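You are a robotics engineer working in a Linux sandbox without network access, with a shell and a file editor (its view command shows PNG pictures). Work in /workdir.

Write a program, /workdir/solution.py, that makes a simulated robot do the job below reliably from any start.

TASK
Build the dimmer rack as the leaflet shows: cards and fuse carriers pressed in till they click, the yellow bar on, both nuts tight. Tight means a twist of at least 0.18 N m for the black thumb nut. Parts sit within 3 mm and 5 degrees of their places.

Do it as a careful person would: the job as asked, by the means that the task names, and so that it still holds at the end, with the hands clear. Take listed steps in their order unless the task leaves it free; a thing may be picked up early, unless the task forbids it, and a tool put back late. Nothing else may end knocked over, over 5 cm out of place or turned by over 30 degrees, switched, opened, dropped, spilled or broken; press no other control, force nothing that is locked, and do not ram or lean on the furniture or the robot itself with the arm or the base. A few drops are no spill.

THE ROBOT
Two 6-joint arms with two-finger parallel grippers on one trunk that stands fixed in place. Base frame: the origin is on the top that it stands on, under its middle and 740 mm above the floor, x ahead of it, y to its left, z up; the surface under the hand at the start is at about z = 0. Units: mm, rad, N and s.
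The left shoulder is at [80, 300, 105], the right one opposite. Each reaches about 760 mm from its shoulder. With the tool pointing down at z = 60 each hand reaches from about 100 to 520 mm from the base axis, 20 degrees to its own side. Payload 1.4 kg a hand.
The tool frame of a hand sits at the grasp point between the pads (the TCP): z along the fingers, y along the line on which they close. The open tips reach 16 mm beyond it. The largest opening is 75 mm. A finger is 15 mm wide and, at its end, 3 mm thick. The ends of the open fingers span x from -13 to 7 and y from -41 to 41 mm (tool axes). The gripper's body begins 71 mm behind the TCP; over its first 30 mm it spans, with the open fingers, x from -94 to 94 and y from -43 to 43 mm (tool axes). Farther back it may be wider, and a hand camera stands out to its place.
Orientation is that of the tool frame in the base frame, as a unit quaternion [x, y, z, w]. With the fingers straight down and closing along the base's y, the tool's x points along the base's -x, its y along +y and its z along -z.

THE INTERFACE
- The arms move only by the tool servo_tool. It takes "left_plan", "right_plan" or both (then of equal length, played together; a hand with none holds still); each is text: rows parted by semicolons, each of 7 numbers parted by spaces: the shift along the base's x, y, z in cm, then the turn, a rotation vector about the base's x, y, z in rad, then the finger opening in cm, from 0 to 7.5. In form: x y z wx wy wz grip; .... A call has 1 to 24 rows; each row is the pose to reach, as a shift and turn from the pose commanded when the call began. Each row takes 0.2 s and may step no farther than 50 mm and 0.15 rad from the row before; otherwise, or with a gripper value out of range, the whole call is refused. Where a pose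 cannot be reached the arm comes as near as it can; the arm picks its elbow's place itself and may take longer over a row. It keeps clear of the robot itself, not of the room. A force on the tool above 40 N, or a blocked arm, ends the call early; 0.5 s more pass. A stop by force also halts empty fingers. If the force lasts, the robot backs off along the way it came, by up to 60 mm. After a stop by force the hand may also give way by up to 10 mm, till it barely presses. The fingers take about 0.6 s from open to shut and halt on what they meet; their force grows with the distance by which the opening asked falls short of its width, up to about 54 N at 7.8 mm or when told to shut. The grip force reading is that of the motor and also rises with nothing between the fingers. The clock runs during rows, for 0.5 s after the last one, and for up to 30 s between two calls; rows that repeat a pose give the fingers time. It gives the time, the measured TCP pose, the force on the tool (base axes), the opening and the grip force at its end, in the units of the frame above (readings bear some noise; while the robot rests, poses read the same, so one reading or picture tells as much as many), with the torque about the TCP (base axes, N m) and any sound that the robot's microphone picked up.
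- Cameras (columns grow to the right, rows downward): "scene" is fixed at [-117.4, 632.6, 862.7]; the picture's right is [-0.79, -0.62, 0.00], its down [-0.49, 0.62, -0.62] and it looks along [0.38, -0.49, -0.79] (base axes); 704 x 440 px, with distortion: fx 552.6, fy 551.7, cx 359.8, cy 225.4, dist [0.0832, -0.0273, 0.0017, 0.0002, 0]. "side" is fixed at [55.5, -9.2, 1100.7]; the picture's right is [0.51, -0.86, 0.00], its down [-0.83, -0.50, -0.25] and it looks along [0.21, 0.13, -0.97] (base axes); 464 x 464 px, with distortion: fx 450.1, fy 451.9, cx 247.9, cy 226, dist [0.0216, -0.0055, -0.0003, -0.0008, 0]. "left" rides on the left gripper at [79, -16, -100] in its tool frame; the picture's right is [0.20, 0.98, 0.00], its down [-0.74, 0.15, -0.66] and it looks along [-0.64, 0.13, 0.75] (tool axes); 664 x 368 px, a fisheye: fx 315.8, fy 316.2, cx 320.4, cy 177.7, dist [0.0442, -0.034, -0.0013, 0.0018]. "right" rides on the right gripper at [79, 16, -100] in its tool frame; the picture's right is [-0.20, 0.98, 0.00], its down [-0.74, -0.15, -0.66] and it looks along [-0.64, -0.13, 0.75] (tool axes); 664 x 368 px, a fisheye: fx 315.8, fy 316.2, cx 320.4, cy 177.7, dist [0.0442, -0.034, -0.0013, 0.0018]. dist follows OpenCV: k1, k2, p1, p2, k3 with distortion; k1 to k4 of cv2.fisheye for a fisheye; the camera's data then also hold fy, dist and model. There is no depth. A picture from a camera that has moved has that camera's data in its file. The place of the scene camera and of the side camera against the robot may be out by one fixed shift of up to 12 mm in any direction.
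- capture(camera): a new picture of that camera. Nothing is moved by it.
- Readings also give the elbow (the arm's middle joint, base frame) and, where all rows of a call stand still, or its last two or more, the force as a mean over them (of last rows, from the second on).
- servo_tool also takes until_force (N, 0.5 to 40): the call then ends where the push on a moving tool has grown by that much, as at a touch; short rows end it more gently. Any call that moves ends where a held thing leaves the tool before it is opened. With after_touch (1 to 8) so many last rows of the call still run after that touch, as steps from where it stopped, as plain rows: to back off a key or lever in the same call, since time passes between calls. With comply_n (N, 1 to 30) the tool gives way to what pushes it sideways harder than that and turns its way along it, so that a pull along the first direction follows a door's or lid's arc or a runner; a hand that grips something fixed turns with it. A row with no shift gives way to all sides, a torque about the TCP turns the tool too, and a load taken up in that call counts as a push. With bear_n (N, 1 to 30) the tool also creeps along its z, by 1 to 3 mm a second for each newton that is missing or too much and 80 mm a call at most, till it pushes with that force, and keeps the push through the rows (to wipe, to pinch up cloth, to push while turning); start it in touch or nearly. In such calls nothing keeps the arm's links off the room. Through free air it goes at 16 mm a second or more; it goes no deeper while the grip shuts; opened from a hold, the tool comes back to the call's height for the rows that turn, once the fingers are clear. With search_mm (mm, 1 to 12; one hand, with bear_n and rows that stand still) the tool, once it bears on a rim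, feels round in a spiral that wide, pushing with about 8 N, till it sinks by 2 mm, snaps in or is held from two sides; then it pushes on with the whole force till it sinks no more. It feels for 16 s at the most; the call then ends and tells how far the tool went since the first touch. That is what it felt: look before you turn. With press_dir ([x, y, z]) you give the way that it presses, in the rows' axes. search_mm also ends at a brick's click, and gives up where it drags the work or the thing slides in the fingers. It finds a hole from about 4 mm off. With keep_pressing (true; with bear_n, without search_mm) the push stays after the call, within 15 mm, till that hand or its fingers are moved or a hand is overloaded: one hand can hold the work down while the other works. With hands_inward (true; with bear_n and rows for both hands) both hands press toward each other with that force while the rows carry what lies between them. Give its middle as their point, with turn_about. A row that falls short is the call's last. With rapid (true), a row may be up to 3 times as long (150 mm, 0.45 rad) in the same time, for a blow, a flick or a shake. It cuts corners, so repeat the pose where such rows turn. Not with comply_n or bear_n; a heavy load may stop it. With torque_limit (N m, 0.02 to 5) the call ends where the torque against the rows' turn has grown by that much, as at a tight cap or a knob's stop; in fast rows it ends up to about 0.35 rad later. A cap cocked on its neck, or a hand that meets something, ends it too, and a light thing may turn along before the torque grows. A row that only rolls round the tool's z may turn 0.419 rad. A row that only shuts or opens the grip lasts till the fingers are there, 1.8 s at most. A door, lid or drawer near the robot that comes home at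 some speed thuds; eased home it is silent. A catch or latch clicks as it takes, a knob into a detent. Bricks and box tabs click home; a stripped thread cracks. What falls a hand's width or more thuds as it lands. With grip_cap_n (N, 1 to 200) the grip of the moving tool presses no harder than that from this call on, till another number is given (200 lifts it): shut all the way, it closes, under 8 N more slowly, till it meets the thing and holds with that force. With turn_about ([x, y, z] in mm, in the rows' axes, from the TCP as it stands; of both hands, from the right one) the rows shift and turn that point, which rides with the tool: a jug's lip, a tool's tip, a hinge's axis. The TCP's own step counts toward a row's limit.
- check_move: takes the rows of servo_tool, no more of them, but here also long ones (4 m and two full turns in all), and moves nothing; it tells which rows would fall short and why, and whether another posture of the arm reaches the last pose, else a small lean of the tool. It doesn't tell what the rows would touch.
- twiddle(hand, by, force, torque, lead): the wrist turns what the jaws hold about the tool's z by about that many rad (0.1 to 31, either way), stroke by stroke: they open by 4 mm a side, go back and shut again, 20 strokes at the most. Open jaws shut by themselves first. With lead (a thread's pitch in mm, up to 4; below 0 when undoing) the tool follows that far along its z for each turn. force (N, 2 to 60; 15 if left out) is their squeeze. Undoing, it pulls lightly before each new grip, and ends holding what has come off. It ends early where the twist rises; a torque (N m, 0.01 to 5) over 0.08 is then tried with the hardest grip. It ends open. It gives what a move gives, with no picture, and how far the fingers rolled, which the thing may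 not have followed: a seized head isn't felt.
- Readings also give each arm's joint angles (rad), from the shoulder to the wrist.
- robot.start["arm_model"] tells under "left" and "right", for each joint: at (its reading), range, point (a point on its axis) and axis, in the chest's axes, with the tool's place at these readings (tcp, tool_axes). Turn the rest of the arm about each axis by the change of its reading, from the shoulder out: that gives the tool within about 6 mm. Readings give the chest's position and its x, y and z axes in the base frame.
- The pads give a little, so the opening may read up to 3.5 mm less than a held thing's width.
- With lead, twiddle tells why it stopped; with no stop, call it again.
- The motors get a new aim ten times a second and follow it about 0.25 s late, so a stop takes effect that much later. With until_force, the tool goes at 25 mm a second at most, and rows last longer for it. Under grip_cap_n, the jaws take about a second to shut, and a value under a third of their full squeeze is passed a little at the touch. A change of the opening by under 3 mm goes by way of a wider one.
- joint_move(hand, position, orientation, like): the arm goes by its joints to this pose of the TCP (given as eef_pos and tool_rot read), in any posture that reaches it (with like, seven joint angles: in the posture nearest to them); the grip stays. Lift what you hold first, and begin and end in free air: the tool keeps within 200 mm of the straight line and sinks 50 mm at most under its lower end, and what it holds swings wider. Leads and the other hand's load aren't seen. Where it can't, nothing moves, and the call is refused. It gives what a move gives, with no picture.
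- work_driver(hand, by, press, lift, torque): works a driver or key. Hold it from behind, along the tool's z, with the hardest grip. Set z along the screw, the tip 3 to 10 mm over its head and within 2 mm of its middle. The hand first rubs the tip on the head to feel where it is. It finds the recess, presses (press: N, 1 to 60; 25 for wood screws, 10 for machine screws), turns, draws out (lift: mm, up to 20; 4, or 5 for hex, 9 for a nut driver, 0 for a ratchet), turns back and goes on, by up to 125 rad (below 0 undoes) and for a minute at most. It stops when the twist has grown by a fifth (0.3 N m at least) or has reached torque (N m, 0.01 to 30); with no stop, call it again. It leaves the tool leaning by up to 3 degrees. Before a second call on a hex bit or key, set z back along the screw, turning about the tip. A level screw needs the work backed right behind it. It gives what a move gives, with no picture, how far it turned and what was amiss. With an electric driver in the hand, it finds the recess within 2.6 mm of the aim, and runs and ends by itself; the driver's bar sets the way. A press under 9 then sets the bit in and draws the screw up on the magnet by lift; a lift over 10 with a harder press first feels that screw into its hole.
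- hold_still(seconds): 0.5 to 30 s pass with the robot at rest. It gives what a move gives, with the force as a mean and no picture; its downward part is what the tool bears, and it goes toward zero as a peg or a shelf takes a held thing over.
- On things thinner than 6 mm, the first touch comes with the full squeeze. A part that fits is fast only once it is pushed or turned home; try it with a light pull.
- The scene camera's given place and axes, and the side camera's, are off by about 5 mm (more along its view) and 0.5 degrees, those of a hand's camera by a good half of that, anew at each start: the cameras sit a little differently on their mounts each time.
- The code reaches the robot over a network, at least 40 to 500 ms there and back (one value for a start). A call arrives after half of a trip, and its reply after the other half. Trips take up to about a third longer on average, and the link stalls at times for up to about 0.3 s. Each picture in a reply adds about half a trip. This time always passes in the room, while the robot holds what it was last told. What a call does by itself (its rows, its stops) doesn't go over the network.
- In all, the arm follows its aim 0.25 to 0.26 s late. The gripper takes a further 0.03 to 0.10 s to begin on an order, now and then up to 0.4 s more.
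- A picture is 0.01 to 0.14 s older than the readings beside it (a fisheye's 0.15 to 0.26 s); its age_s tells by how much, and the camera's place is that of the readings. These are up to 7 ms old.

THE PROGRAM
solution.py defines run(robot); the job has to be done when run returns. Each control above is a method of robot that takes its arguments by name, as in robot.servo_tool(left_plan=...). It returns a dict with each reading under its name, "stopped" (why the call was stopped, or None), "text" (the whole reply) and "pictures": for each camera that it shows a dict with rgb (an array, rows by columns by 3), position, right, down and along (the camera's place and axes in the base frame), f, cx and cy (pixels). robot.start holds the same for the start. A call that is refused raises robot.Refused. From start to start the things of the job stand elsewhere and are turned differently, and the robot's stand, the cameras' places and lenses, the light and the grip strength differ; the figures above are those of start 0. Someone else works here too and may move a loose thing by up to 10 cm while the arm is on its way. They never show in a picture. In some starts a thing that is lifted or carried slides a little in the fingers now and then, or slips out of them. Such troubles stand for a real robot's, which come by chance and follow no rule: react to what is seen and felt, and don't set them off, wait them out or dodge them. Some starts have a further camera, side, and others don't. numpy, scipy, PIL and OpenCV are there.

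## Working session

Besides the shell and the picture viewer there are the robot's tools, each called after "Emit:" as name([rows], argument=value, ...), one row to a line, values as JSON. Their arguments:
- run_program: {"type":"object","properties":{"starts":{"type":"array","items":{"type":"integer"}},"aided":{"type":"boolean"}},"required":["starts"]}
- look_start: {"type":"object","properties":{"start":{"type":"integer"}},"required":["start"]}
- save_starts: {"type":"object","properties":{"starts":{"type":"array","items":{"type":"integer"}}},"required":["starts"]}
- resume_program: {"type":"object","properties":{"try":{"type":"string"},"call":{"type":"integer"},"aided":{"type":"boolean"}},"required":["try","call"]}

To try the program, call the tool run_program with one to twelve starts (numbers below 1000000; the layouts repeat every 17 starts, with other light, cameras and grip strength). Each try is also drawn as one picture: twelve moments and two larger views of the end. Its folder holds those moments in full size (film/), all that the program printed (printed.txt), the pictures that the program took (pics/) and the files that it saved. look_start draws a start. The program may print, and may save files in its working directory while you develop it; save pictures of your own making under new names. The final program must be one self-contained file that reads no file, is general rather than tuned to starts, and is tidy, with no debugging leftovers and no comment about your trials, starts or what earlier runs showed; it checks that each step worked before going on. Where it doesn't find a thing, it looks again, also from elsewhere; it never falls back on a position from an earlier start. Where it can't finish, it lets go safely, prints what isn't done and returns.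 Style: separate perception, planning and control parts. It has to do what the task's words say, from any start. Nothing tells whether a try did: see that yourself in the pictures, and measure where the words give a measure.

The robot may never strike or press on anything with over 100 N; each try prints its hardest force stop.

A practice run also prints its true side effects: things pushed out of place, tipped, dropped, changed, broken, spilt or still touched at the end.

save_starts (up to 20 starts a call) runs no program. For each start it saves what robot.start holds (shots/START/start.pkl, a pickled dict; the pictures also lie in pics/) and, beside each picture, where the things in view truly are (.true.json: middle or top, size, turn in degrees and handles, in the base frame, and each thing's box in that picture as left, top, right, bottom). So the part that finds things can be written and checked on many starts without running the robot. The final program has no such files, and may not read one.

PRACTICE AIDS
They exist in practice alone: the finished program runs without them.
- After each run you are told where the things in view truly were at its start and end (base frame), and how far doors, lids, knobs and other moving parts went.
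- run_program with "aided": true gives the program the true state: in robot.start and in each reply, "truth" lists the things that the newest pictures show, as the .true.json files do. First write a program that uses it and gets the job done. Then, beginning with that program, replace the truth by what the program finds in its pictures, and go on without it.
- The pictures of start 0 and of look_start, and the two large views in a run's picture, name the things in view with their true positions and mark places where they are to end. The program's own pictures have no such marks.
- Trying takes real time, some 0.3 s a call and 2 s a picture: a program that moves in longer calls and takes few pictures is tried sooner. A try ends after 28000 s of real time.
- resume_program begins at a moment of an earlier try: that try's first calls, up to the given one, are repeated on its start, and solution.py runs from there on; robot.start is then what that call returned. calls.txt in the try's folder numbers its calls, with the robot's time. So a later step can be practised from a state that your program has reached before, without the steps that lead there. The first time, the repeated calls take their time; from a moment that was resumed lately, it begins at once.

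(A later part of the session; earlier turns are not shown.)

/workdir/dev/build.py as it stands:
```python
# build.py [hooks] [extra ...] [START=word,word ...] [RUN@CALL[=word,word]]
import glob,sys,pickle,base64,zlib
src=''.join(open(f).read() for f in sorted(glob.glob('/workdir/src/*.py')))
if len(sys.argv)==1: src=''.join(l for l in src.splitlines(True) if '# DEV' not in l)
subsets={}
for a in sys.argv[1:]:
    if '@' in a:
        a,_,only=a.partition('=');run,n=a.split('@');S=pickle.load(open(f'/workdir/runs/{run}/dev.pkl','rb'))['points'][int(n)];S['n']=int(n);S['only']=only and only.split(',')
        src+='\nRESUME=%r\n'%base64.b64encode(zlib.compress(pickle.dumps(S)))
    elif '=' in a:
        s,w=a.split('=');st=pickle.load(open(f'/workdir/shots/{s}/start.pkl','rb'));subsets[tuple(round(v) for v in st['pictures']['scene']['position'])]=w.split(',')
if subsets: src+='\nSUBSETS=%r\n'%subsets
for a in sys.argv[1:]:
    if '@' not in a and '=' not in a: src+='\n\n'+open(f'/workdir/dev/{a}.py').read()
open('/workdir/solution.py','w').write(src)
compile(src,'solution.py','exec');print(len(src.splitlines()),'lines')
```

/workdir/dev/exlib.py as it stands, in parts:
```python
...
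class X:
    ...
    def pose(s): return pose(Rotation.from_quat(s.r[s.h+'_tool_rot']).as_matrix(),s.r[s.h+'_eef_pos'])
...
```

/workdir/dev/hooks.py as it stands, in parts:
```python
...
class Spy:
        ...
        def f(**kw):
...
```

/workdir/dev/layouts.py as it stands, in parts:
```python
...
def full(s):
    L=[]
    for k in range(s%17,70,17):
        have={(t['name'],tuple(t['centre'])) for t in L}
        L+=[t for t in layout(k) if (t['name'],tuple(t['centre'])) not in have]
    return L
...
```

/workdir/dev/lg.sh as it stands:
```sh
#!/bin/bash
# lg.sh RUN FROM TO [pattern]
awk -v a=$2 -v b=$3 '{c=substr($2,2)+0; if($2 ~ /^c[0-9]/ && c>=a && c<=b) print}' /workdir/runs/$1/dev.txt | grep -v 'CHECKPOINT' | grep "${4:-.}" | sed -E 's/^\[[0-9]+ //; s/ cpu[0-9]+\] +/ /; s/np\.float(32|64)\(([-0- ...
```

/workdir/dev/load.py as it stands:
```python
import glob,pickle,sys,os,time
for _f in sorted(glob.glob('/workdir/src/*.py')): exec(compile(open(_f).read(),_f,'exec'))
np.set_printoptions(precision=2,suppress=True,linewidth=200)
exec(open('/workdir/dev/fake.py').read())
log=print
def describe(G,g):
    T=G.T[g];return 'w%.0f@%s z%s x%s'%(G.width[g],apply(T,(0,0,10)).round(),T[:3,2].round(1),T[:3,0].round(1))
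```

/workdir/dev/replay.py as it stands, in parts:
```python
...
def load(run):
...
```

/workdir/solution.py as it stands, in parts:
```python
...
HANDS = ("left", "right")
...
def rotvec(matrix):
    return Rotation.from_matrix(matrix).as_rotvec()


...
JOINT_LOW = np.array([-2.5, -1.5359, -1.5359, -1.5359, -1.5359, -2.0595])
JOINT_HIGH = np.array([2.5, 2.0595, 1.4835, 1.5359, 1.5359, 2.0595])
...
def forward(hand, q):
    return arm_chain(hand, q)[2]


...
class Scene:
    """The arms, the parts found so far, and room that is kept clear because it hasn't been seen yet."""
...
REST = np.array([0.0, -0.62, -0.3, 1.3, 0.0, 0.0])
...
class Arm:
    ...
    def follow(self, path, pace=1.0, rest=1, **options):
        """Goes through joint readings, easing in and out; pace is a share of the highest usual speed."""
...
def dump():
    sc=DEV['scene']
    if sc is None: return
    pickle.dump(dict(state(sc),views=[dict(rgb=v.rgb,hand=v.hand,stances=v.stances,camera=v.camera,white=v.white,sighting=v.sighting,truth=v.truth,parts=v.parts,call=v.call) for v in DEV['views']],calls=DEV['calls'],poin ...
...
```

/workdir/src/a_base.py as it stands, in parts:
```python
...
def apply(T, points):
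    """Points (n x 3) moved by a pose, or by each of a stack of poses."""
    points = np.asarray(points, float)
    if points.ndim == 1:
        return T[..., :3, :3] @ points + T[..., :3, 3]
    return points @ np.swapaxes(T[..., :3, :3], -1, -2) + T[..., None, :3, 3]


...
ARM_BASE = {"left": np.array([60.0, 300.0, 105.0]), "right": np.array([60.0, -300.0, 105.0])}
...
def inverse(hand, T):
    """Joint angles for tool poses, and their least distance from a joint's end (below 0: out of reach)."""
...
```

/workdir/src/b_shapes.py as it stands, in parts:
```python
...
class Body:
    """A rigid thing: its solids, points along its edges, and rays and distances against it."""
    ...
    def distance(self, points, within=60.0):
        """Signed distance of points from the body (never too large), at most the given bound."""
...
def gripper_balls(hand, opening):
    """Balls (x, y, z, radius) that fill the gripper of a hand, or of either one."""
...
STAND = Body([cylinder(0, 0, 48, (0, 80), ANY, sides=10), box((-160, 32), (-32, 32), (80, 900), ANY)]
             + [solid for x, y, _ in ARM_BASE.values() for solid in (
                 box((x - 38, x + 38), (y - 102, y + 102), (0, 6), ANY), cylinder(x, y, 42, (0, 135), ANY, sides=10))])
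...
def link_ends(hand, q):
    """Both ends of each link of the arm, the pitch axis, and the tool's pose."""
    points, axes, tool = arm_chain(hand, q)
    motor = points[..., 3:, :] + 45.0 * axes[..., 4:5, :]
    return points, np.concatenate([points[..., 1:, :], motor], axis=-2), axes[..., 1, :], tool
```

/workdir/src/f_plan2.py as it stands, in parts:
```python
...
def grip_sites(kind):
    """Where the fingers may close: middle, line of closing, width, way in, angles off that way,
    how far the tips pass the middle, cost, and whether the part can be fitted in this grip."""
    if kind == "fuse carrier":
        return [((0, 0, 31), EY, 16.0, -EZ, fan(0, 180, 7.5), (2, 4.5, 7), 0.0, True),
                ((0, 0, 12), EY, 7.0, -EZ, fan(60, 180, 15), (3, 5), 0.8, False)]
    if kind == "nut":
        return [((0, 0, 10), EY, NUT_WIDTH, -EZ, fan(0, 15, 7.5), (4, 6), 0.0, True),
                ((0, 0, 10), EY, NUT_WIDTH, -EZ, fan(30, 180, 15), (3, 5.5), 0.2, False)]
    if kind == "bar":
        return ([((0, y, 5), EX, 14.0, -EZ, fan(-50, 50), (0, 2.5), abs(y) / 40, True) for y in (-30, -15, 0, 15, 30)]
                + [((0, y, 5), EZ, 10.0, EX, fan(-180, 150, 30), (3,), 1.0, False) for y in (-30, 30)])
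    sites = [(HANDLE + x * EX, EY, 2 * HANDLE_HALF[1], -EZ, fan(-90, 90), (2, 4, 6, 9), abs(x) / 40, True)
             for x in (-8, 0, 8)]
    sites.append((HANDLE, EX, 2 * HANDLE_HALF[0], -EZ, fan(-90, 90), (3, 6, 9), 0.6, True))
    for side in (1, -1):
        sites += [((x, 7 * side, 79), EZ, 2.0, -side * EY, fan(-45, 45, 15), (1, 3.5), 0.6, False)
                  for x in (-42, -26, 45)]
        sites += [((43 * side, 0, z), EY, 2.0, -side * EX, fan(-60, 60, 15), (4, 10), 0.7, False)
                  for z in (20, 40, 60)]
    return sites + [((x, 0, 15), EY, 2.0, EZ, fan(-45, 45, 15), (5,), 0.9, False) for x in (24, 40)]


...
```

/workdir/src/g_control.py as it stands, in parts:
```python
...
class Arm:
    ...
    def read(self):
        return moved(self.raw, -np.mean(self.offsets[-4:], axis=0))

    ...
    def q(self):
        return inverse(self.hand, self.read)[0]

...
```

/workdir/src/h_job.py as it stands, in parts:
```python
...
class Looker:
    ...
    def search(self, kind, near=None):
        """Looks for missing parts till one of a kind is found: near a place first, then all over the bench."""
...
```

View /workdir/tmp/a.png

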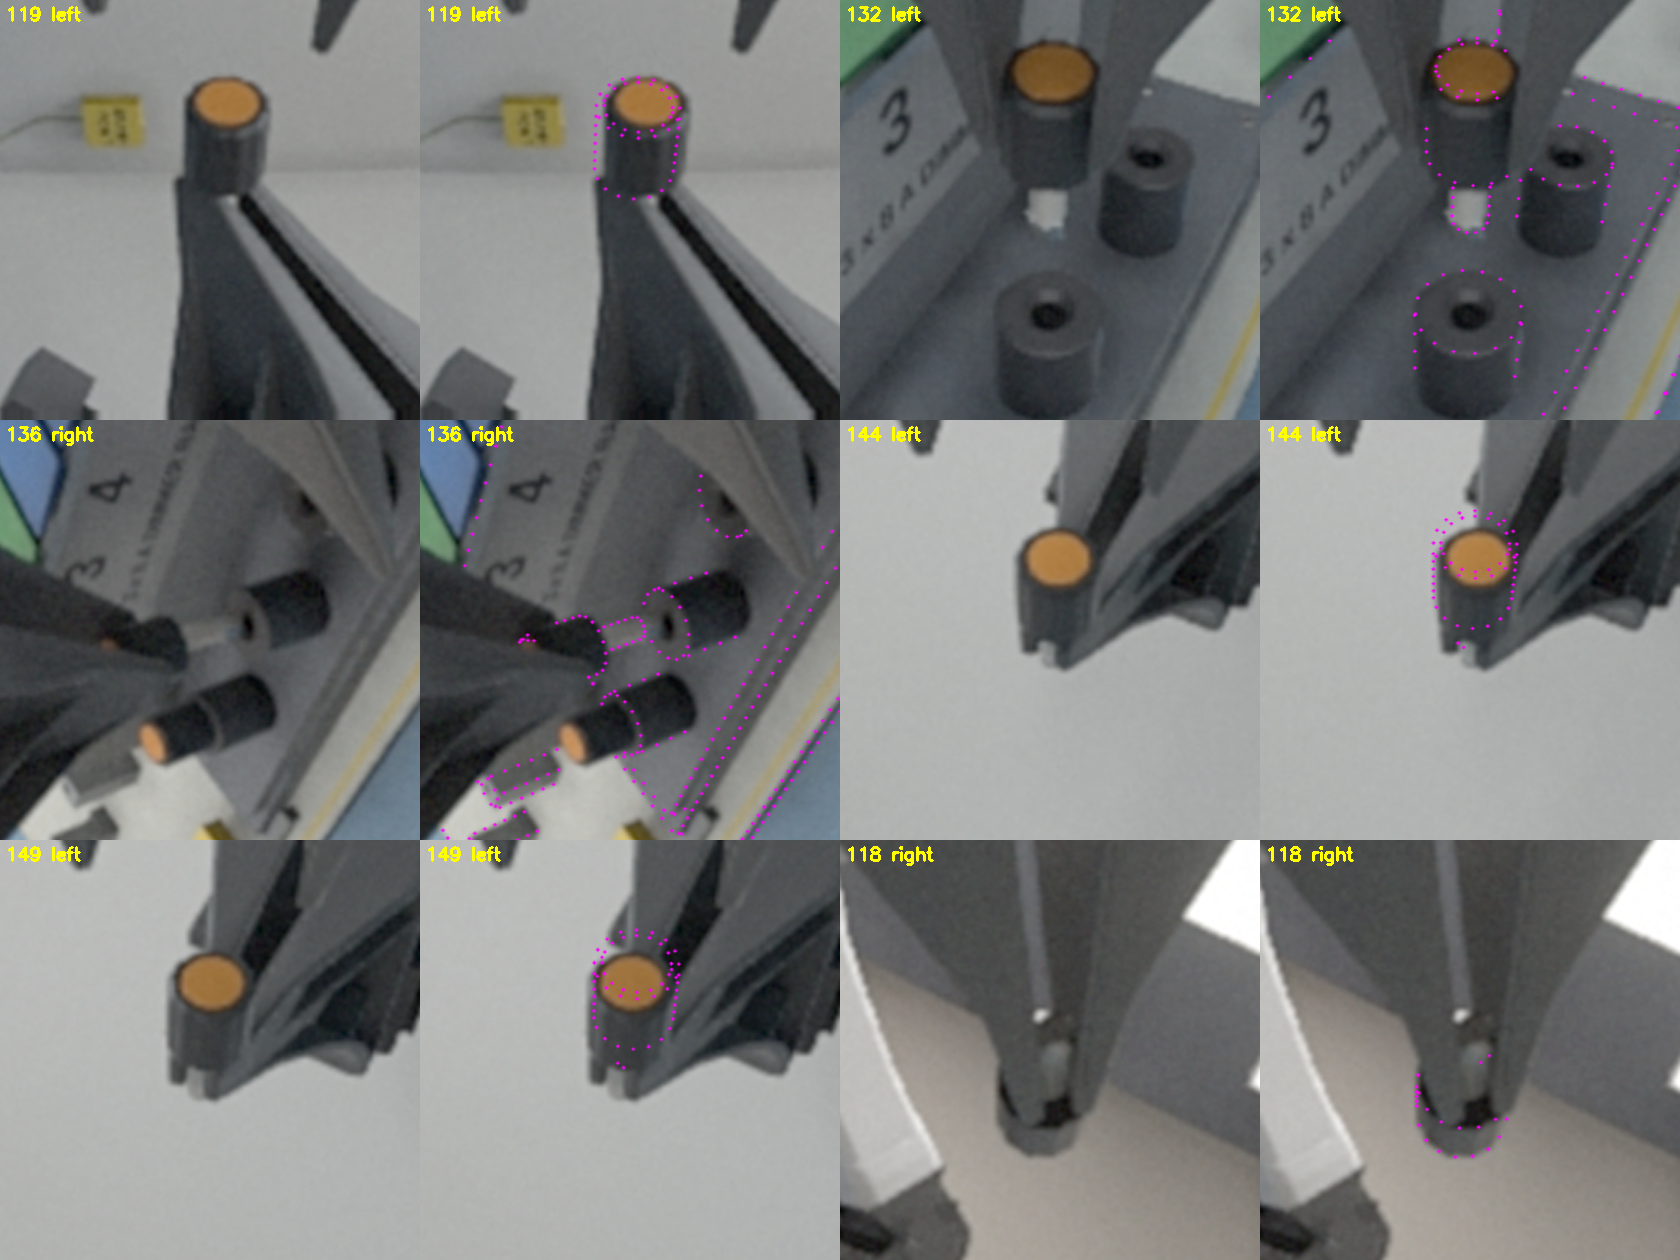

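```bash
cd /workdir; P='route\|TROUBLE\|gripped\|confirm\|locate\|again\|found\|hidden\|stopped\|reach'; W=175 dev/lg.sh 020_start10 76 182 "$P" | sed 's/fuse carrier/fc/g' | grep -v 'locate.*share 0.[789]'
```

```text
c89 v34 TROUBLE a fc is nowhere to be seen
c89 v34 route control card [-177.8 -300.41 25.49] pick right pass the control card in slot 3 cost 3.3 w2@[-42. 10. 79.] z[ 0. -1. 0.] x[ 1. 0. -0.] w11@[10. 0. 90.] z[ 0.6 0. 
c90 v34 right {'24} t 254.1 F [-0.1, 0.4, 0.8] Mz 0.01 gap 17.5 0.1 {'right hand out of reach, approached as far as the arm can': "row 17 (row 17: the arm would meet the robot
c93 v35 right {'4, 'until_force': 12} t 256.4 F [-0.3, -0.5, 0.3] Mz 0.01 gap 17.5 0.0 {'right hand out of reach, approached as far as the arm can': "row 1 (row 1: the arm wou
c94 v35 right {'24} t 257.7 F [-0.3, 0.2, 0.4] Mz 0.03 gap 17.5 0.0 {'right hand out of reach, approached as far as the arm can': "row 3 (row 3: the arm would meet the robot's
c95 v35 right {'16} t 258.7 F [-0.1, -0.4, 0.3] Mz -0.03 gap 17.5 0.0 {'right hand out of reach, approached as far as the arm can': "row 2 (row 2: the arm would meet the robot
c96 v35 right {'24} t 259.9 F [-0.4, -0.5, 0.3] Mz -0.04 gap 17.5 0.2 {'right hand out of reach, approached as far as the arm can': "row 3 (row 3: the arm would meet the robot
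c97 v35 right {'16} t 260.9 F [-0.5, -0.4, -0.1] Mz -0.01 gap 17.5 0.0 {'right hand out of reach, approached as far as the arm can': "row 2 (row 2: the arm would meet the robo
c98 v35 right {'24} t 262.1 F [0.0, 0.0, 0.3] Mz -0.05 gap 17.5 0.0 {'right hand out of reach, approached as far as the arm can': "row 3 (row 3: the arm would meet the robot's
c99 v35 right {'16} t 263.2 F [-0.5, 1.1, 1.0] Mz -0.02 gap 17.5 0.0 {'right hand out of reach, approached as far as the arm can': "row 2 (row 2: the arm would meet the robot'
c100 v35 right {'6, 'until_force': 12} t 264.2 F [0.1, 0.3, 0.8] Mz 0.04 gap 17.5 0.1 {'right hand out of reach, approached as far as the arm can': "row 2 (row 2: the arm woul
c101 v35 right {'24} t 265.2 F [-1.0, 0.8, 0.3] Mz 0.02 gap 17.5 0.0 {'right hand out of reach, approached as far as the arm can': "row 2 (row 2: the arm would meet the robot'
c102 v35 right {'15} t 266.2 F [-0.4, -0.1, 0.1] Mz 0.0 gap 17.5 0.1 {'right hand out of reach, approached as far as the arm can': "row 2 (row 2: the arm would meet the robot'
c103 v35 right {'24} t 267.2 F [0.0, -0.4, 0.4] Mz 0.02 gap 17.5 0.0 {'right hand out of reach, approached as far as the arm can': "row 2 (row 2: the arm would meet the robot'
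c104 v35 right {'15} t 268.2 F [-0.5, -0.4, -0.4] Mz 0.0 gap 17.5 0.0 {'right hand out of reach, approached as far as the arm can': "row 2 (row 2: the arm would meet the robot
c105 v35 right {'24} t 269.2 F [-1.2, 0.1, 0.3] Mz -0.01 gap 17.5 0.1 {'right hand out of reach, approached as far as the arm can': "row 2 (row 2: the arm would meet the robot
c106 v35 right {'15} t 270.2 F [-0.1, 0.3, -0.2] Mz 0.0 gap 17.5 0.1 {'right hand out of reach, approached as far as the arm can': "row 2 (row 2: the arm would meet the robot'
c107 v35 gripped control card width 2.0 gap 0.0 off [-12.52 -43.49 -63.02 11.46 -1.04 -48.47]
c109 v35 right {'24} t 277.5 F [0.1, -0.2, 0.3] Mz 0.01 gap 18.0 0.1 {'right hand out of reach, approached as far as the arm can': 'row 20 (row 20: joint 4 at its end (1 is at
c110 v35 right {'3} t 278.3 F [-0.1, 0.2, -0.5] Mz 0.01 gap 18.0 0.0 {'right hand out of reach, approached as far as the arm can': 'row 1 (row 1: joint 4 at its end (1 is at t
c110 v35 TROUBLE the fingers didn't get the control card
c113 v36 right {'7} t 283.4 F [-1.2, -0.3, 0.3] Mz -0.03 gap 75.1 0.1 {'right hand out of reach, approached as far as the arm can': 'row 4 (row 4: joint 4 at its end (1 is at 
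c115 v37 right {'9} t 286.0 F [0.6, -0.3, -0.5] Mz 0.04 gap 75.1 0.1 {'right hand out of reach, approached as far as the arm can': 'row 7 (row 7: joint 4 at its end (1 is at t
c116 v38 locate control card gain 1.35 share 0.65 cells 137 by [-0.55 0.16 -0.25 -0.58 0.51 0.56]
c116 v38 again control card gain 1.35 share 0.65 cells 137 by [-0.55 0.16 -0.25 -0.58 0.51 0.56]
c116 v38 route control card [-177.77 -301.41 25.67] pick right pass the control card in slot 3 cost 3.5 w2@[-27. 10. 79.] z[ 0.3 -1. 0. ] x[ 1. 0.3 -0. ] w11@[18. 0. 90.] z[ 0
c120 v39 right {'24} t 293.4 F [0.5, -0.6, 0.7] Mz -0.01 gap 18.0 0.1 {'right hand out of reach, approached as far as the arm can': "row 3 (row 3: the arm would meet the robot
c121 v39 right {'11} t 294.4 F [0.9, 0.7, 0.5] Mz 0.03 gap 18.0 0.1 {'right hand out of reach, approached as far as the arm can': "row 2 (row 2: the arm would meet the robot's
c122 v39 right {'24} t 295.5 F [-1.0, -0.9, 0.6] Mz 0.01 gap 18.0 0.1 {'right hand out of reach, approached as far as the arm can': "row 2 (row 2: the arm would meet the robot
c123 v39 right {'11} t 296.5 F [-0.4, 0.2, 0.5] Mz 0.01 gap 18.0 0.1 {'right hand out of reach, approached as far as the arm can': "row 2 (row 2: the arm would meet the robot'
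c124 v39 right {'24} t 297.5 F [0.5, -0.7, 0.2] Mz -0.01 gap 18.0 0.1 {'right hand out of reach, approached as far as the arm can': "row 2 (row 2: the arm would meet the robot
c125 v39 right {'11} t 298.5 F [-0.2, -0.3, 0.2] Mz 0.02 gap 18.0 0.0 {'right hand out of reach, approached as far as the arm can': "row 2 (row 2: the arm would meet the robot
c126 v39 right {'6, 'until_force': 12} t 299.6 F [0.7, -0.7, 0.1] Mz 0.01 gap 18.0 0.0 {'right hand out of reach, approached as far as the arm can': "row 2 (row 2: the arm wou
c127 v39 right {'24} t 300.6 F [-0.4, -0.4, 1.0] Mz -0.02 gap 18.0 0.1 {'right hand out of reach, approached as far as the arm can': "row 2 (row 2: the arm would meet the robo
c128 v39 right {'11} t 301.6 F [0.3, -0.1, 0.0] Mz -0.01 gap 18.0 0.0 {'right hand out of reach, approached as far as the arm can': "row 2 (row 2: the arm would meet the robot
c129 v39 right {'24} t 302.6 F [0.4, -0.5, 0.1] Mz 0.03 gap 18.0 0.1 {'right hand out of reach, approached as far as the arm can': "row 2 (row 2: the arm would meet the robot'
c130 v39 right {'11} t 303.6 F [-0.8, -0.1, 0.4] Mz 0.02 gap 18.0 0.1 {'right hand out of reach, approached as far as the arm can': "row 2 (row 2: the arm would meet the robot
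c131 v39 right {'24} t 304.6 F [0.1, -0.1, -0.1] Mz -0.02 gap 18.0 0.1 {'right hand out of reach, approached as far as the arm can': "row 2 (row 2: the arm would meet the robo
c132 v39 right {'11} t 305.7 F [-0.3, -0.2, 0.2] Mz 0.02 gap 18.0 0.0 {'right hand out of reach, approached as far as the arm can': "row 2 (row 2: the arm would meet the robot
c133 v39 gripped control card width 2.0 gap 0.0 off [ 17.95 -40.88 -63.07 7.32 -7.8 -42.19]
c135 v39 right {'24} t 311.9 F [0.1, 1.0, 0.2] Mz 0.01 gap 18.0 0.1 {'right hand out of reach, approached as far as the arm can': 'row 16 (row 16: joint 4 at its end (1 is at 
c135 v39 TROUBLE the fingers didn't get the control card
c136 v39 right {'10} t 313.6 F [1.1, -0.5, -0.5] Mz -0.02 gap 75.1 0.0 {'right hand out of reach, approached as far as the arm can': 'row 4 (row 4: joint 4 at its end (1 is at
c140 v41 right {'5} t 317.2 F [-1.0, 0.3, -1.0] Mz -0.01 gap 75.1 0.1 {'right hand out of reach, approached as far as the arm can': 'row 2 (row 2: joint 4 at its end (1 is at 
c141 v42 route control card [-178.29 -300.88 26.08] pick right pass the control card in slot 3 cost 3.6 w2@[-25. 10. 79.] z[-0.3 -1. 0. ] x[ 1. -0.3 0. ] w11@[18. 0. 90.] z[ 0
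c142 v42 right {'9} t 320.5 F [0.1, 0.5, -0.5] Mz 0.01 gap 18.4 0.1 {'right hand out of reach, approached as far as the arm can': "row 5 (row 5: the arm would meet the robot's
c143 v43 hidden control card
c144 v43 right {'4, 'until_force': 12} t 322.1 F [-0.7, 0.0, 1.6] Mz 0.02 gap 18.4 0.0 {'right hand out of reach, approached as far as the arm can': "row 2 (row 2: the arm wou
c145 v43 right {'24} t 324.0 F [0.6, -0.2, 0.5] Mz -0.02 gap 18.4 0.1 {'right hand out of reach, approached as far as the arm can': "row 6 (row 6: the arm would meet the robot
c146 v43 right {'18} t 325.0 F [-0.5, 0.7, -0.1] Mz 0.01 gap 18.4 0.0 {'right hand out of reach, approached as far as the arm can': "row 2 (row 2: the arm would meet the robot
c147 v43 right {'24} t 326.0 F [-0.9, -1.1, -0.1] Mz -0.02 gap 18.4 0.1 {'right hand out of reach, approached as far as the arm can': "row 2 (row 2: the arm would meet the rob
c148 v43 right {'15} t 327.0 F [0.1, 0.0, 0.2] Mz -0.01 gap 18.4 0.0 {'right hand out of reach, approached as far as the arm can': "row 2 (row 2: the arm would meet the robot'
c149 v43 right {'24} t 328.0 F [0.3, 0.9, 0.2] Mz 0.0 gap 18.4 0.0 {'right hand out of reach, approached as far as the arm can': "row 2 (row 2: the arm would meet the robot's 
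c150 v43 right {'15} t 329.1 F [0.3, -0.6, 0.3] Mz 0.0 gap 18.4 0.0 {'right hand out of reach, approached as far as the arm can': "row 2 (row 2: the arm would meet the robot's
c151 v43 right {'7, 'until_force': 12} t 330.1 F [-0.6, 0.6, 0.1] Mz -0.06 gap 18.4 0.0 {'right hand out of reach, approached as far as the arm can': "row 2 (row 2: the arm wo
c152 v43 right {'24} t 331.1 F [0.8, 1.0, -0.1] Mz 0.02 gap 18.4 0.1 {'right hand out of reach, approached as far as the arm can': "row 2 (row 2: the arm would meet the robot'
c153 v43 right {'15} t 332.1 F [-0.2, 0.5, 1.0] Mz 0.0 gap 18.4 0.0 {'right hand out of reach, approached as far as the arm can': "row 2 (row 2: the arm would meet the robot's
c154 v43 right {'24} t 333.1 F [0.5, 0.5, -0.2] Mz 0.0 gap 18.4 0.0 {'right hand out of reach, approached as far as the arm can': "row 2 (row 2: the arm would meet the robot's
c155 v43 right {'15} t 334.1 F [-0.1, 1.0, 0.9] Mz -0.01 gap 18.4 0.1 {'right hand out of reach, approached as far as the arm can': "row 2 (row 2: the arm would meet the robot
c156 v43 right {'24} t 335.1 F [0.3, 1.1, 0.4] Mz 0.02 gap 18.4 0.0 {'right hand out of reach, approached as far as the arm can': "row 2 (row 2: the arm would meet the robot's
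c157 v43 right {'15} t 336.1 F [0.1, 0.6, 0.5] Mz 0.04 gap 18.4 0.0 {'right hand out of reach, approached as far as the arm can': "row 2 (row 2: the arm would meet the robot's
c158 v43 gripped control card width 2.0 gap 0.0 off [ 11.28 -49.19 -79.38 7.73 11.79 -47.1 ]
c159 v43 TROUBLE the right hand can't reach that far
c159 v43 route control card [-178.29 -300.88 26.08] pick right pass the control card in slot 3 cost 4.7 w2@[-41. 10. 79.] z[-0.3 -1. 0. ] x[ 1. -0.3 0. ] w11@[10. 0. 90.] z[ 0
c160 v43 right {'4} t 341.1 F [0.5, -0.3, 0.1] Mz -0.03 gap 18.0 0.1 {'right hand out of reach, approached as far as the arm can': 'row 2 (row 2: joint 4 at its end (1 is at t
c161 v44 hidden control card
c162 v44 right {'4, 'until_force': 12} t 343.3 F [-1.2, 0.1, 0.1] Mz -0.01 gap 18.0 0.0 {'right hand out of reach, approached as far as the arm can': "row 3 (row 3: the arm wo
c163 v44 right {'24} t 344.5 F [0.9, 0.2, -0.2] Mz 0.0 gap 18.0 0.0 {'right hand out of reach, approached as far as the arm can': "row 3 (row 3: the arm would meet the robot's
c164 v44 right {'15} t 345.5 F [-0.8, -0.8, 0.7] Mz -0.03 gap 18.0 0.1 {'right hand out of reach, approached as far as the arm can': "row 2 (row 2: the arm would meet the robo
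c165 v44 right {'24} t 346.6 F [-0.3, 0.5, -0.3] Mz 0.01 gap 18.0 0.0 {'right hand out of reach, approached as far as the arm can': "row 2 (row 2: the arm would meet the robot
c166 v44 right {'14} t 347.6 F [-0.5, 0.0, -0.2] Mz -0.03 gap 18.0 0.2 {'right hand out of reach, approached as far as the arm can': "row 2 (row 2: the arm would meet the robo
c167 v44 right {'24} t 348.6 F [-0.6, 0.3, -0.9] Mz -0.01 gap 18.0 0.0 {'right hand out of reach, approached as far as the arm can': "row 2 (row 2: the arm would meet the robo
c168 v44 right {'14} t 349.6 F [-0.4, 0.0, -0.2] Mz 0.02 gap 18.0 0.1 {'right hand out of reach, approached as far as the arm can': "row 2 (row 2: the arm would meet the robot
c169 v44 right {'7, 'until_force': 12} t 350.6 F [0.4, 0.7, -0.8] Mz 0.01 gap 18.0 0.0 {'right hand out of reach, approached as far as the arm can': "row 2 (row 2: the arm wou
c170 v44 right {'24} t 351.6 F [-0.5, 0.2, 0.4] Mz 0.01 gap 18.0 0.0 {'right hand out of reach, approached as far as the arm can': "row 2 (row 2: the arm would meet the robot'
c171 v44 right {'14} t 352.5 F [-0.3, 0.0, 1.6] Mz -0.01 gap 18.0 0.1 {'right hand out of reach, approached as far as the arm can': "row 1 (row 1: the arm would meet the robot
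c172 v44 right {'24} t 353.5 F [-0.7, 0.0, 0.3] Mz 0.02 gap 18.0 0.0 {'right hand out of reach, approached as far as the arm can': "row 2 (row 2: the arm would meet the robot'
c173 v44 right {'14} t 354.5 F [-0.1, 0.6, 0.1] Mz -0.01 gap 18.0 0.0 {'right hand out of reach, approached as far as the arm can': "row 2 (row 2: the arm would meet the robot
c174 v44 right {'24} t 355.5 F [-0.2, 0.0, -0.2] Mz -0.02 gap 18.0 0.1 {'right hand out of reach, approached as far as the arm can': "row 2 (row 2: the arm would meet the robo
c175 v44 right {'14} t 356.5 F [0.2, 0.0, 0.7] Mz 0.0 gap 18.0 0.1 {'right hand out of reach, approached as far as the arm can': "row 2 (row 2: the arm would meet the robot's 
c176 v44 gripped control card width 2.0 gap 0.0 off [ 14.27 -47.41 -87.23 7.79 11.31 -45.79]
c177 v44 TROUBLE the right hand can't reach that far
c177 v44 route control card [-178.29 -300.88 26.08] pick right pass the control card in slot 3 cost 4.1 w2@[44. 10. 79.] z[ 0.3 -1. 0. ] x[ 1. 0.3 -0. ] w11@[10. 0. 90.] z[ 0.
c178 v44 right {'9} t 360.7 F [-0.1, -1.4, -1.2] Mz -0.05 gap 18.0 0.1 {'right hand out of reach, approached as far as the arm can': "row 3 (row 3: the arm would meet the robo
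c180 v45 right {'4, 'until_force': 12} t 362.3 F [0.3, 0.9, 0.1] Mz -0.01 gap 18.0 0.0 {'right hand out of reach, approached as far as the arm can': "row 2 (row 2: the arm wou
```

```bash
cd /workdir; cat > tmp/s1.py <<'E'
exec(open('/workdir/dev/point.py').read())
import glob
for run in ('020_start10','020_start11'):
    D=pickle.load(open(f'runs/{run}/dev.pkl','rb'));seen=[]
    for n,(name,kw,rep) in enumerate(D['calls']):
        for k,v in rep.items():
            if 'out of reach' in k:
                h=k.split()[0];T=pose(Rotation.from_quat(rep[h+'_tool_rot']).as_matrix(),rep[h+'_eef_pos']);q=inverse(h,T)[0]
                if all(np.abs(q-o).max()>.12 for o in seen):
                    seen.append(q);print(run[-2:],n+1,h,'q',q.round(2),'tcp',(T[:3,3]-ARM_BASE[h]*[1,1,0]).round(),'z',T[:3,2].round(1),'x',T[:3,0].round(1),'|',v[:0],'body' if 'body' in v else 'j')
    if run.endswith('10'): print({k:v for k,v in D['calls'][89][2].items() if not k.startswith(('left_','right_','chest','truth'))});print({k:v for k,v in D['calls'][108][2].items() if not k.startswith(('left_','right_','chest','truth'))})
E
python3 tmp/s1.py; grep -l "out of reach" runs/*/dev.txt | tr '\n' ' '
```

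```text
10 90 right q [ 0.15 -0.69  0.75  1.17 -0.25 -0.12] tcp [142. -26. 118.] z [ 0.4 -0.2 -0.9] x [-0.9 -0.3 -0.3] |  body
10 109 right q [ 0.45 -0.82  0.58  1.53 -0.47 -0.46] tcp [106. -51. 185.] z [ 0.4 -0.3 -0.9] x [-0.7 -0.8 -0.1] |  j
10 113 right q [-0.25 -0.3   0.12  1.53  0.33 -0.12] tcp [187.   3. 223.] z [ 0.3  0.3 -0.9] x [-1.   0.1 -0.3] |  j
10 115 right q [ 0.48 -1.    0.46  1.53 -0.23  0.04] tcp [ 80.   0. 204.] z [ 0.6  0.  -0.8] x [-0.8 -0.3 -0.6] |  j
10 120 right q [-0.01 -0.67  0.73  1.25 -0.   -0.18] tcp [122. -10. 113.] z [ 0.3 -0.  -1. ] x [-1.  -0.2 -0.2] |  body
10 135 right q [ 0.06 -0.87  0.54  1.53 -0.07 -0.6 ] tcp [ 86. -31. 175.] z [ 0.4 -0.  -0.9] x [-0.7 -0.6 -0.3] |  j
10 136 right q [ 0.02 -0.84  0.47  1.53  0.08 -0.29] tcp [ 87.   3. 188.] z [ 0.4  0.1 -0.9] x [-0.9 -0.3 -0.4] |  j
10 140 right q [-0.08 -0.49  0.33  1.53  0.07 -0.1 ] tcp [133.  -4. 192.] z [ 0.2  0.1 -1. ] x [-1.  -0.  -0.2] |  j
10 142 right q [ 0.73 -0.79  0.76  1.51 -0.41  0.49] tcp [ 74.   4. 120.] z [ 0.3 -0.2 -0.9] x [-0.9 -0.3 -0.3] |  body
10 162 right q [ 0.56 -0.8   0.77  1.42 -0.39  0.36] tcp [ 89.  -2. 119.] z [ 0.3 -0.2 -0.9] x [-0.9 -0.2 -0.3] |  body
10 178 right q [ 0.57 -0.78  0.72  1.5  -0.24  0.3 ] tcp [ 71.  13. 126.] z [ 0.2 -0.1 -1. ] x [-0.9 -0.3 -0.2] |  body
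{'stopped': None, 'time': 254.1, 'right hand out of reach, approached as far as the arm can': "row 17 (row 17: the arm would meet the robot's body; short by 4.0 mm and 0.07 rad)", "right joints allow a turn about the tool's z of": [0.0, -1.92]}
{'stopped': None, 'time': 277.5, 'right hand out of reach, approached as far as the arm can': 'row 20 (row 20: joint 4 at its end (1 is at the shoulder); short by 4.0 mm and 0.035 rad)', "right joints allow a turn about the tool's z of": [3.142, 0.0]}
11 50 right q [ 1.05 -0.48  0.74  1.37  0.08 -0.86] tcp [71. 83. 94.] z [-0.1 -0.  -1. ] x [ 0.3 -0.9 -0. ] |  body
11 53 right q [ 1.1  -0.48  0.87  1.27  0.08 -0.85] tcp [61. 78. 63.] z [-0.1 -0.  -1. ] x [ 0.4 -0.9 -0. ] |  body
11 65 right q [-0.06 -0.06  0.    1.53 -0.03  1.68] tcp [277.  23. 203.] z [ 0.1 -0.  -1. ] x [ 0.2  1.  -0. ] |  j
11 67 right q [-0.29 -0.55  0.17  1.53  0.09  0.29] tcp [148. -16. 240.] z [ 0.4 -0.  -0.9] x [-0.8  0.5 -0.4] |  j
11 90 right q [ 1.13 -0.37  0.56  1.52  0.11 -0.89] tcp [ 64.  97. 128.] z [-0.2 -0.1 -1. ] x [ 0.4 -0.9  0. ] |  j
11 120 right q [-0.47 -0.33  0.69  1.45  0.08  0.85] tcp [111.  -5. 102.] z [-0.2  0.2 -1. ] x [-0.2  1.   0.2] |  body
11 125 right q [-0.45 -0.29  0.88  1.29  0.05  0.7 ] tcp [85. -1. 54.] z [-0.3  0.2 -1. ] x [-0.4  0.9  0.3] |  body
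11 176 right q [-0.46 -0.27  0.62  1.52  0.03  0.7 ] tcp [102. -13. 114.] z [-0.2  0.2 -1. ] x [-0.4  0.9  0.2] |  j
11 185 right q [ 0.93 -0.45  0.69  1.44  0.07 -1.01] tcp [ 85.  72. 104.] z [-0.1 -0.  -1. ] x [ 0.4 -0.9 -0. ] |  body
11 260 right q [ 0.83 -0.59  0.86  1.34  0.29 -1.15] tcp [58. 78. 73.] z [-0.2  0.2 -1. ] x [ 0.4 -0.9 -0.2] |  body
11 270 right q [ 0.71 -0.56  0.68  1.53  0.29 -1.28] tcp [ 70.  70. 115.] z [-0.2  0.2 -1. ] x [ 0.4 -0.9 -0.3] |  j
11 281 right q [ 1.4  -0.18  0.71  1.34 -0.03 -0.62] tcp [ 48. 103.  74.] z [-0.  -0.3 -1. ] x [ 0.4 -0.9  0.3] |  body
11 291 right q [ 1.39 -0.16  0.5   1.52 -0.03 -0.62] tcp [ 52. 118. 122.] z [-0.  -0.3 -1. ] x [ 0.4 -0.9  0.3] |  j
11 609 right q [-0.23 -0.88  0.76  1.06  0.38 -0.17] tcp [162.  19. 151.] z [ 0.6  0.2 -0.7] x [-0.8  0.  -0.6] |  body
runs/009_start12/dev.txt runs/020_start0/dev.txt runs/020_start1/dev.txt runs/020_start10/dev.txt runs/020_start11/dev.txt runs/020_start4/dev.txt runs/020_start6/dev.txt runs/020_start9/dev.txt 
```

```bash
cd /workdir; cat > dev/x_self.py <<'E'
def run(robot):
    import pickle,time
    t0=time.time();sc=Scene(robot);rng=np.random.default_rng(int(abs(robot.start['left_eef_pos'][0]*1000+robot.start['right_eef_pos'][1]*77)));out=[]
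    for a in sc.arms.values(): a.follow([REST])
    while time.time()-t0<330:
        h=HANDS[len(out)%2];a=sc.arms[h]
        while True:
            q=rng.uniform(JOINT_LOW+.03,JOINT_HIGH-.03)*(.85,1,1,1,.87,1);T=forward(h,q);p=T[:3,3]-ARM_BASE[h]*(1,1,0)
            if np.hypot(*p[:2])<230 and 0<p[2]<260 and T[2,2]<.3 and inverse(h,T)[1]>.02 and abs(inverse(h,T)[0]-q).max()<.01: break
        s=np.r_[np.linspace(0,.5,6)[1:],np.linspace(.5,1,20)[1:]];Q=a.aimed_q+s[:,None]*(q-a.aimed_q);P=forward(h,Q)
        n=np.c_[(P[:,:3,3]-a.aim[:3,3])/10,rotvec(P[:,:3,:3]@a.aim[:3,:3].T),np.full(len(P),2.0)]
        try: r=robot.check_move(**{h+'_plan':';'.join(' '.join('%.4f'%v for v in row) for row in n)})
        except robot.Refused as e: r={'text':'REFUSED '+str(e)}
        out.append((h,Q,{k:v for k,v in r.items() if k!='pictures'}))
    pickle.dump(out,open('self.pkl','wb'));print(len(out))
E
python3 dev/build.py x_self && sed -i '/# DEV/d' solution.py
```

```text
2357 lines
```

Emit:
run_program(starts=[0,1,2,3])

```text
start 0: the program ran to its end; ended at 118 s after 582 calls; force stops 0; side effects: none; picture: runs/021_start0/film.png
truly, at the start (base frame, mm): locking bar middle [255.0, 367.0, 23.0], turned -90.0 degrees; power card middle [370.0, 364.0, 60.0], turned -90.0 degrees; triac card middle [365.0, 481.0, 20.0], turned 151.0 degrees; control card middle [348.0, -69.0, 36.0], turned -154.0 degrees; triac card middle [231.0, -231.0, 28.0], turned 7.0 degrees; triac card middle [414.0, 314.0, 43.0], turned 90.0 degrees; fuse carrier middle [179.0, 76.0, 20.0], turned 116.0 degrees; fuse carrier middle [158.0, -37.0, 20.0], turned 29.0 degrees; fuse carrier middle [232.0, -84.0, 16.0], turned 90.0 degrees; black thumb nut middle [252.0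, -341.0, 8.0], turned -17.0 degrees; black thumb nut middle [470.0, 109.0, 16.0], turned 91.0 degrees; dimmer rack case middle [325.0, 115.0, 66.0], turned -90.0 degrees; rack kitting board middle [375.0, 115.0, 22.0], turned -90.0 degrees; leaflet middle [660.0, 159.0, 133.0], turned -96.0 degrees
truly, at the end (base frame, mm): locking bar middle [255.0, 367.0, 23.0], turned -90.0 degrees; power card middle [370.0, 364.0, 60.0], turned -90.0 degrees; triac card middle [365.0, 481.0, 20.0], turned 151.0 degrees; control card middle [348.0, -69.0, 36.0], turned -154.0 degrees; triac card middle [231.0, -231.0, 28.0], turned 7.0 degrees; triac card middle [414.0, 314.0, 43.0], turned 90.0 degrees; fuse carrier middle [179.0, 76.0, 20.0], turned 116.0 degrees; fuse carrier middle [158.0, -37.0, 20.0], turned 29.0 degrees; fuse carrier middle [232.0, -84.0, 16.0], turned 90.0 degrees; black thumb nut middle [252.0, -341.0, 8.0], turned -17.0 degrees; black thumb nut middle [470.0, 109.0, 16.0], turned 91.0 degrees; dimmer rack case middle [325.0, 115.0, 66.0], turned -90.0 degrees
580

start 1: the program ran to its end; ended at 176 s after 476 calls; force stops 0; side effects: none; picture: runs/021_start1/film.png
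truly, at the start (base frame, mm): locking bar middle [255.0, 67.0, 23.0], turned -90.0 degrees; power card middle [461.0, -130.0, 20.0], turned -157.0 degrees; triac card middle [306.0, 122.0, 52.0], turned 104.0 degrees; control card middle [441.0, -430.0, 58.0], turned 81.0 degrees; triac card middle [189.0, -405.0, 16.0], turned 29.0 degrees; triac card middle [210.0, -143.0, 30.0], turned -9.0 degrees; fuse carrier middle [209.0, -357.0, 8.0], turned 21.0 degrees; fuse carrier middle [288.0, -583.0, 20.0], turned 171.0 degrees; fuse carrier middle [211.0, -570.0, 20.0], turned 124.0 degrees; black thumb nut middle [270.0, -630.0, 8.0], turned 45.0 degrees; black thumb nut middle [316.0, -487.0, 16.0], turned -99.0 degrees; scrap tray middle [245.0, 495.0, 13.0], turned -92.0 degrees; red thumb nut middle [375.0, 572.0, 83.0], turned -90.0 degrees; clamp bar middle [375.0, 670.0, 70.0], turned -90.0 degrees; burnt module middle [375.0, 670.0, 59.0], turned -90.0 degrees; heater controller block middle [375.0, 670.0, 43.0], turned -90.0 degrees
truly, at the end (base frame, mm): locking bar middle [255.0, 67.0, 23.0], turned -90.0 degrees; power card middle [461.0, -130.0, 20.0], turned -157.0 degrees; triac card middle [306.0, 122.0, 52.0], turned 104.0 degrees; control card middle [441.0, -430.0, 58.0], turned 81.0 degrees; triac card middle [189.0, -405.0, 16.0], turned 29.0 degrees; triac card middle [210.0, -143.0, 30.0], turned -9.0 degrees; fuse carrier middle [209.0, -357.0, 8.0], turned 21.0 degrees; fuse carrier middle [288.0, -583.0, 20.0], turned 171.0 degrees; fuse carrier middle [211.0, -570.0, 20.0], turned 124.0 degrees; black thumb nut middle [270.0, -630.0, 8.0], turned 45.0 degrees; black thumb nut middle [316.0, -487.0, 16.0], turned -99.0 degrees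; dimmer rack case middle [325.0, -185.0, 66.0], turned -90.0 degrees; rack kitting board middle [375.0, -185.0, 22.0], turned -90.0 degrees; red thumb nut middle [375.0, 572.0, 83.0], turned -90.0 degrees; scrap tray middle [245.0, 495.0, 13.0], turned -92.0 degrees
474

start 2: the program ran to its end; ended at 135 s after 569 calls; force stops 0; side effects: none; picture: runs/021_start2/film.png
truly, at the start (base frame, mm): locking bar middle [255.0, 267.0, 23.0], turned -90.0 degrees; power card middle [216.0, 77.0, 31.0], turned -22.0 degrees; triac card middle [407.0, 346.0, 37.0], turned -85.0 degrees; control card middle [207.0, -129.0, 18.0], turned 16.0 degrees; triac card middle [472.0, -183.0, 20.0], turned -164.0 degrees; triac card middle [516.0, 230.0, 19.0], turned 129.0 degrees; fuse carrier middle [285.0, -377.0, 20.0], turned 73.0 degrees; fuse carrier middle [290.0, -426.0, 20.0], turned 15.0 degrees; fuse carrier middle [341.0, -385.0, 20.0], turned -118.0 degrees; black thumb nut middle [454.0, 105.0, 16.0], turned -25.0 degrees; black thumb nut middle [287.0, -139.0, 16.0], turned 27.0 degrees; dimmer rack case middle [325.0, 15.0, 66.0], turned -90.0 degrees; rack kitting board middle [375.0, 15.0, 22.0], turned -90.0 degrees; leaflet middle [668.0, 88.0, 133.0], turned -86.0 degrees; scrap tray middle [245.0, 695.0, 13.0], turned -92.0 degrees
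truly, at the end (base frame, mm): locking bar middle [255.0, 267.0, 23.0], turned -90.0 degrees; power card middle [216.0, 77.0, 31.0], turned -22.0 degrees; triac card middle [407.0, 346.0, 37.0], turned -85.0 degrees; control card middle [207.0, -129.0, 18.0], turned 16.0 degrees; triac card middle [472.0, -183.0, 20.0], turned -164.0 degrees; triac card middle [516.0, 230.0, 19.0], turned 129.0 degrees; fuse carrier middle [285.0, -377.0, 20.0], turned 73.0 degrees; fuse carrier middle [290.0, -426.0, 20.0], turned 15.0 degrees; fuse carrier middle [341.0, -385.0, 20.0], turned -118.0 degrees; black thumb nut middle [454.0, 105.0, 16.0], turned -25.0 degrees; black thumb nut middle [287.0, -139.0, 16.0], turned 27.0 degrees
567

start 3: the program ran to its end; ended at 41 s after 682 calls; force stops 0; side effects: none; picture: runs/021_start3/film.png
truly, at the start (base frame, mm): locking bar middle [255.0, 318.0, 23.0], turned -89.0 degrees; power card middle [198.0, 279.0, 24.0], turned 134.0 degrees; triac card middle [412.0, 428.0, 30.0], turned -90.0 degrees; control card middle [162.0, -250.0, 9.0], turned -178.0 degrees; triac card middle [456.0, -98.0, 38.0], turned -80.0 degrees; triac card middle [208.0, 182.0, 25.0], turned -31.0 degrees; fuse carrier middle [221.0, -346.0, 20.0], turned 154.0 degrees; fuse carrier middle [282.0, -173.0, 28.0], turned 132.0 degrees; fuse carrier middle [333.0, -256.0, 28.0], turned -136.0 degrees; black thumb nut middle [400.0, -275.0, 16.0], turned -163.0 degrees; black thumb nut middle [441.0, -9.0, 16.0], turned 58.0 degrees; dimmer rack case middle [325.0, 65.0, 66.0], turned -90.0 degrees; rack kitting board middle [375.0, 65.0, 22.0], turned -90.0 degrees; leaflet middle [656.0, 150.0, 133.0], turned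 -93.0 degrees
truly, at the end (base frame, mm): locking bar middle [255.0, 318.0, 23.0], turned -89.0 degrees; power card middle [198.0, 279.0, 24.0], turned 134.0 degrees; triac card middle [412.0, 428.0, 30.0], turned -90.0 degrees; control card middle [162.0, -250.0, 9.0], turned -178.0 degrees; triac card middle [456.0, -98.0, 38.0], turned -80.0 degrees; triac card middle [208.0, 182.0, 25.0], turned -31.0 degrees; fuse carrier middle [221.0, -346.0, 20.0], turned 154.0 degrees; fuse carrier middle [282.0, -173.0, 28.0], turned 132.0 degrees; fuse carrier middle [333.0, -256.0, 28.0], turned -136.0 degrees; black thumb nut middle [400.0, -275.0, 16.0], turned -163.0 degrees; black thumb nut middle [441.0, -9.0, 16.0], turned 58.0 degrees
680
```

```bash
cd /workdir; cat > tmp/s2.py <<'E'
import pickle,re,collections
out=pickle.load(open('runs/021_start0/self.pkl','rb'))
n=0
for h,Q,r in out[:60]:
    if 'body' in r['text'] and n<2: n+=1;print({k:v for k,v in r.items() if not k.startswith(('left_','right_','chest'))} if n==1 else r['text'][:700])
c=collections.Counter()
for s in range(4):
    for h,Q,r in pickle.load(open(f'runs/021_start{s}/self.pkl','rb')):
        m=re.search(r'row (\d+): ([^;(]*)',r['text']);c[m[2][:40] if m else r['text'][:50]]+=1
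print(c)
E
python3 tmp/s2.py | cut -c1-1500
```

```text
{'stopped': None, 'text': "right hand would fall short: row 14, 15, 16, 17, 18, 19, 20, 21, 22, 23, 24 (row 14: the arm would meet the robot's body; short by 4.0 mm and 0.017 rad; no clear posture reaches the last pose from here; it does with the tool turned by [-0.279, 0.436, -0.017] rad about the base axes)", 'right hand would fall short': "row 14, 15, 16, 17, 18, 19, 20, 21, 22, 23, 24 (row 14: the arm would meet the robot's body; short by 4.0 mm and 0.017 rad; no clear posture reaches the last pose from here; it does with the tool turned by [-0.279, 0.436, -0.017] rad about the base axes)"}
left hand would fall short: row 11, 12, 13, 14, 15, 16, 17, 18, 19, 20, 21, 22, 23, 24 (row 11: the arm would meet the robot's body; short by 22.0 mm and 0.087 rad; no clear posture reaches the last pose from here; it does with the tool turned by [-0.07, -0.14, -0.209] rad about the base axes)
Counter({"the arm would meet the robot's body": 1365, 'every row is in reach': 896, 'joint 6 at its end ': 14, 'joint 3 at its end ': 12, 'joint 1 at its end ': 5, 'joint 4 at its end ': 4, 'joint 2 at its end ': 3, 'joint 4, 6 at its end ': 1, "the arm can't take that pose from this p": 1})
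```

```bash
cd /workdir; cat > tmp/s3.py <<'E'
exec(open('/workdir/dev/load.py').read())
import re
from scipy.optimize import minimize
free=[];hit=[];edge=[]
for s in range(4):
    for h,Q,r in pickle.load(open(f'runs/021_start{s}/self.pkl','rb')):
        m=re.search(r'row (\d+): ([^;(]*)',r['text']);k=int(m[1])-1 if m else 24
        if h=='right': Q=Q*[-1,1,1,1,-1,-1]
        free+=list(Q[max(k-4,4):k])
        if m and 'body' in m[2] and k>5: hit.append(Q[k]);edge.append(Q[k-1])
free,hit,edge=map(np.array,(free,hit,edge));print(len(free),len(hit));pickle.dump((free,hit,edge),open('tmp/self.pkl','wb'))
def seg(p,a,b):
    d=b-a;t=np.clip(((p-a)*d).sum(-1)/(d*d).sum(-1),0,1);return np.linalg.norm(p-a-t[...,None]*d,axis=-1)
balls=gripper_balls('left',20.)
def feats(q):
    st,en,_,tool=link_ends('left',q);P=apply(tool,balls[:,:3]);L=np.stack([en[:,1],en[:,2],en[:,3]],1);P=np.concatenate([P,L],1);r=np.r_[balls[:,3],48,38,42]
    B=ARM_BASE['left']
    d=np.stack([seg(P,B*[1,1,0],B*[1,1,.7])-r-42,seg(P,st[:,:1],en[:,:1])-r-40,Body(STAND.solids[:2]).distance(P,200)-r],1)
    return d.min(-1),d.argmin(-1),P
d,w,P=feats(hit);f,_,_=feats(free)
print('hit min pct',np.percentile(d.min(1),[0,5,25,50,75,95,99,100]));print('free min pct',np.percentile(f.min(1),[0,1,5,25,50]))
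for j,n in enumerate(('base','upper','trunk')):
    m=d.argmin(1)==j;print(n,m.sum(),np.percentile(d[m,j],[0,5,25,50,75,95,100]) if m.any() else '', 'free',np.percentile(f[:,j],[0,1,5]))
    if m.any():
        b=np.r_[balls,np.zeros((3,4))][w[m,j]];print('   fingers',(b[:,2]>-62).sum()-(w[m,j]>=len(balls)).sum(),'palm',((b[:,2]==-76)).sum(),'motor',(b[:,3]==34).sum(),'cam',((b[:,3]==13)|(b[:,3]==20)).sum(),'links',(w[m,j]>=len(balls)).sum())
E
python3 tmp/s3.py
```

```text
9197 1364
hit min pct [-74.42 -18.25  -6.61   5.77  23.87  54.05  76.38 128.02]
free min pct [-67.34 -22.24  -3.4   14.27  32.68]
base 250 [-61.29 -40.02  -8.47  12.19  32.03  64.8   96.29] free [-67.34  -8.85  24.62]
   fingers 85 palm 85 motor 16 cam 63 links 1
upper 1009 [-20.92 -14.02  -5.57   5.08  21.65  50.51 128.02] free [-17.95  -7.21   0.78]
   fingers 47 palm 285 motor 18 cam 631 links 28
trunk 105 [-74.42 -40.48 -19.86  -3.5   20.3   47.59  81.58] free [-62.79  -9.8   31.02]
   fingers 23 palm 21 motor 0 cam 12 links 49
```

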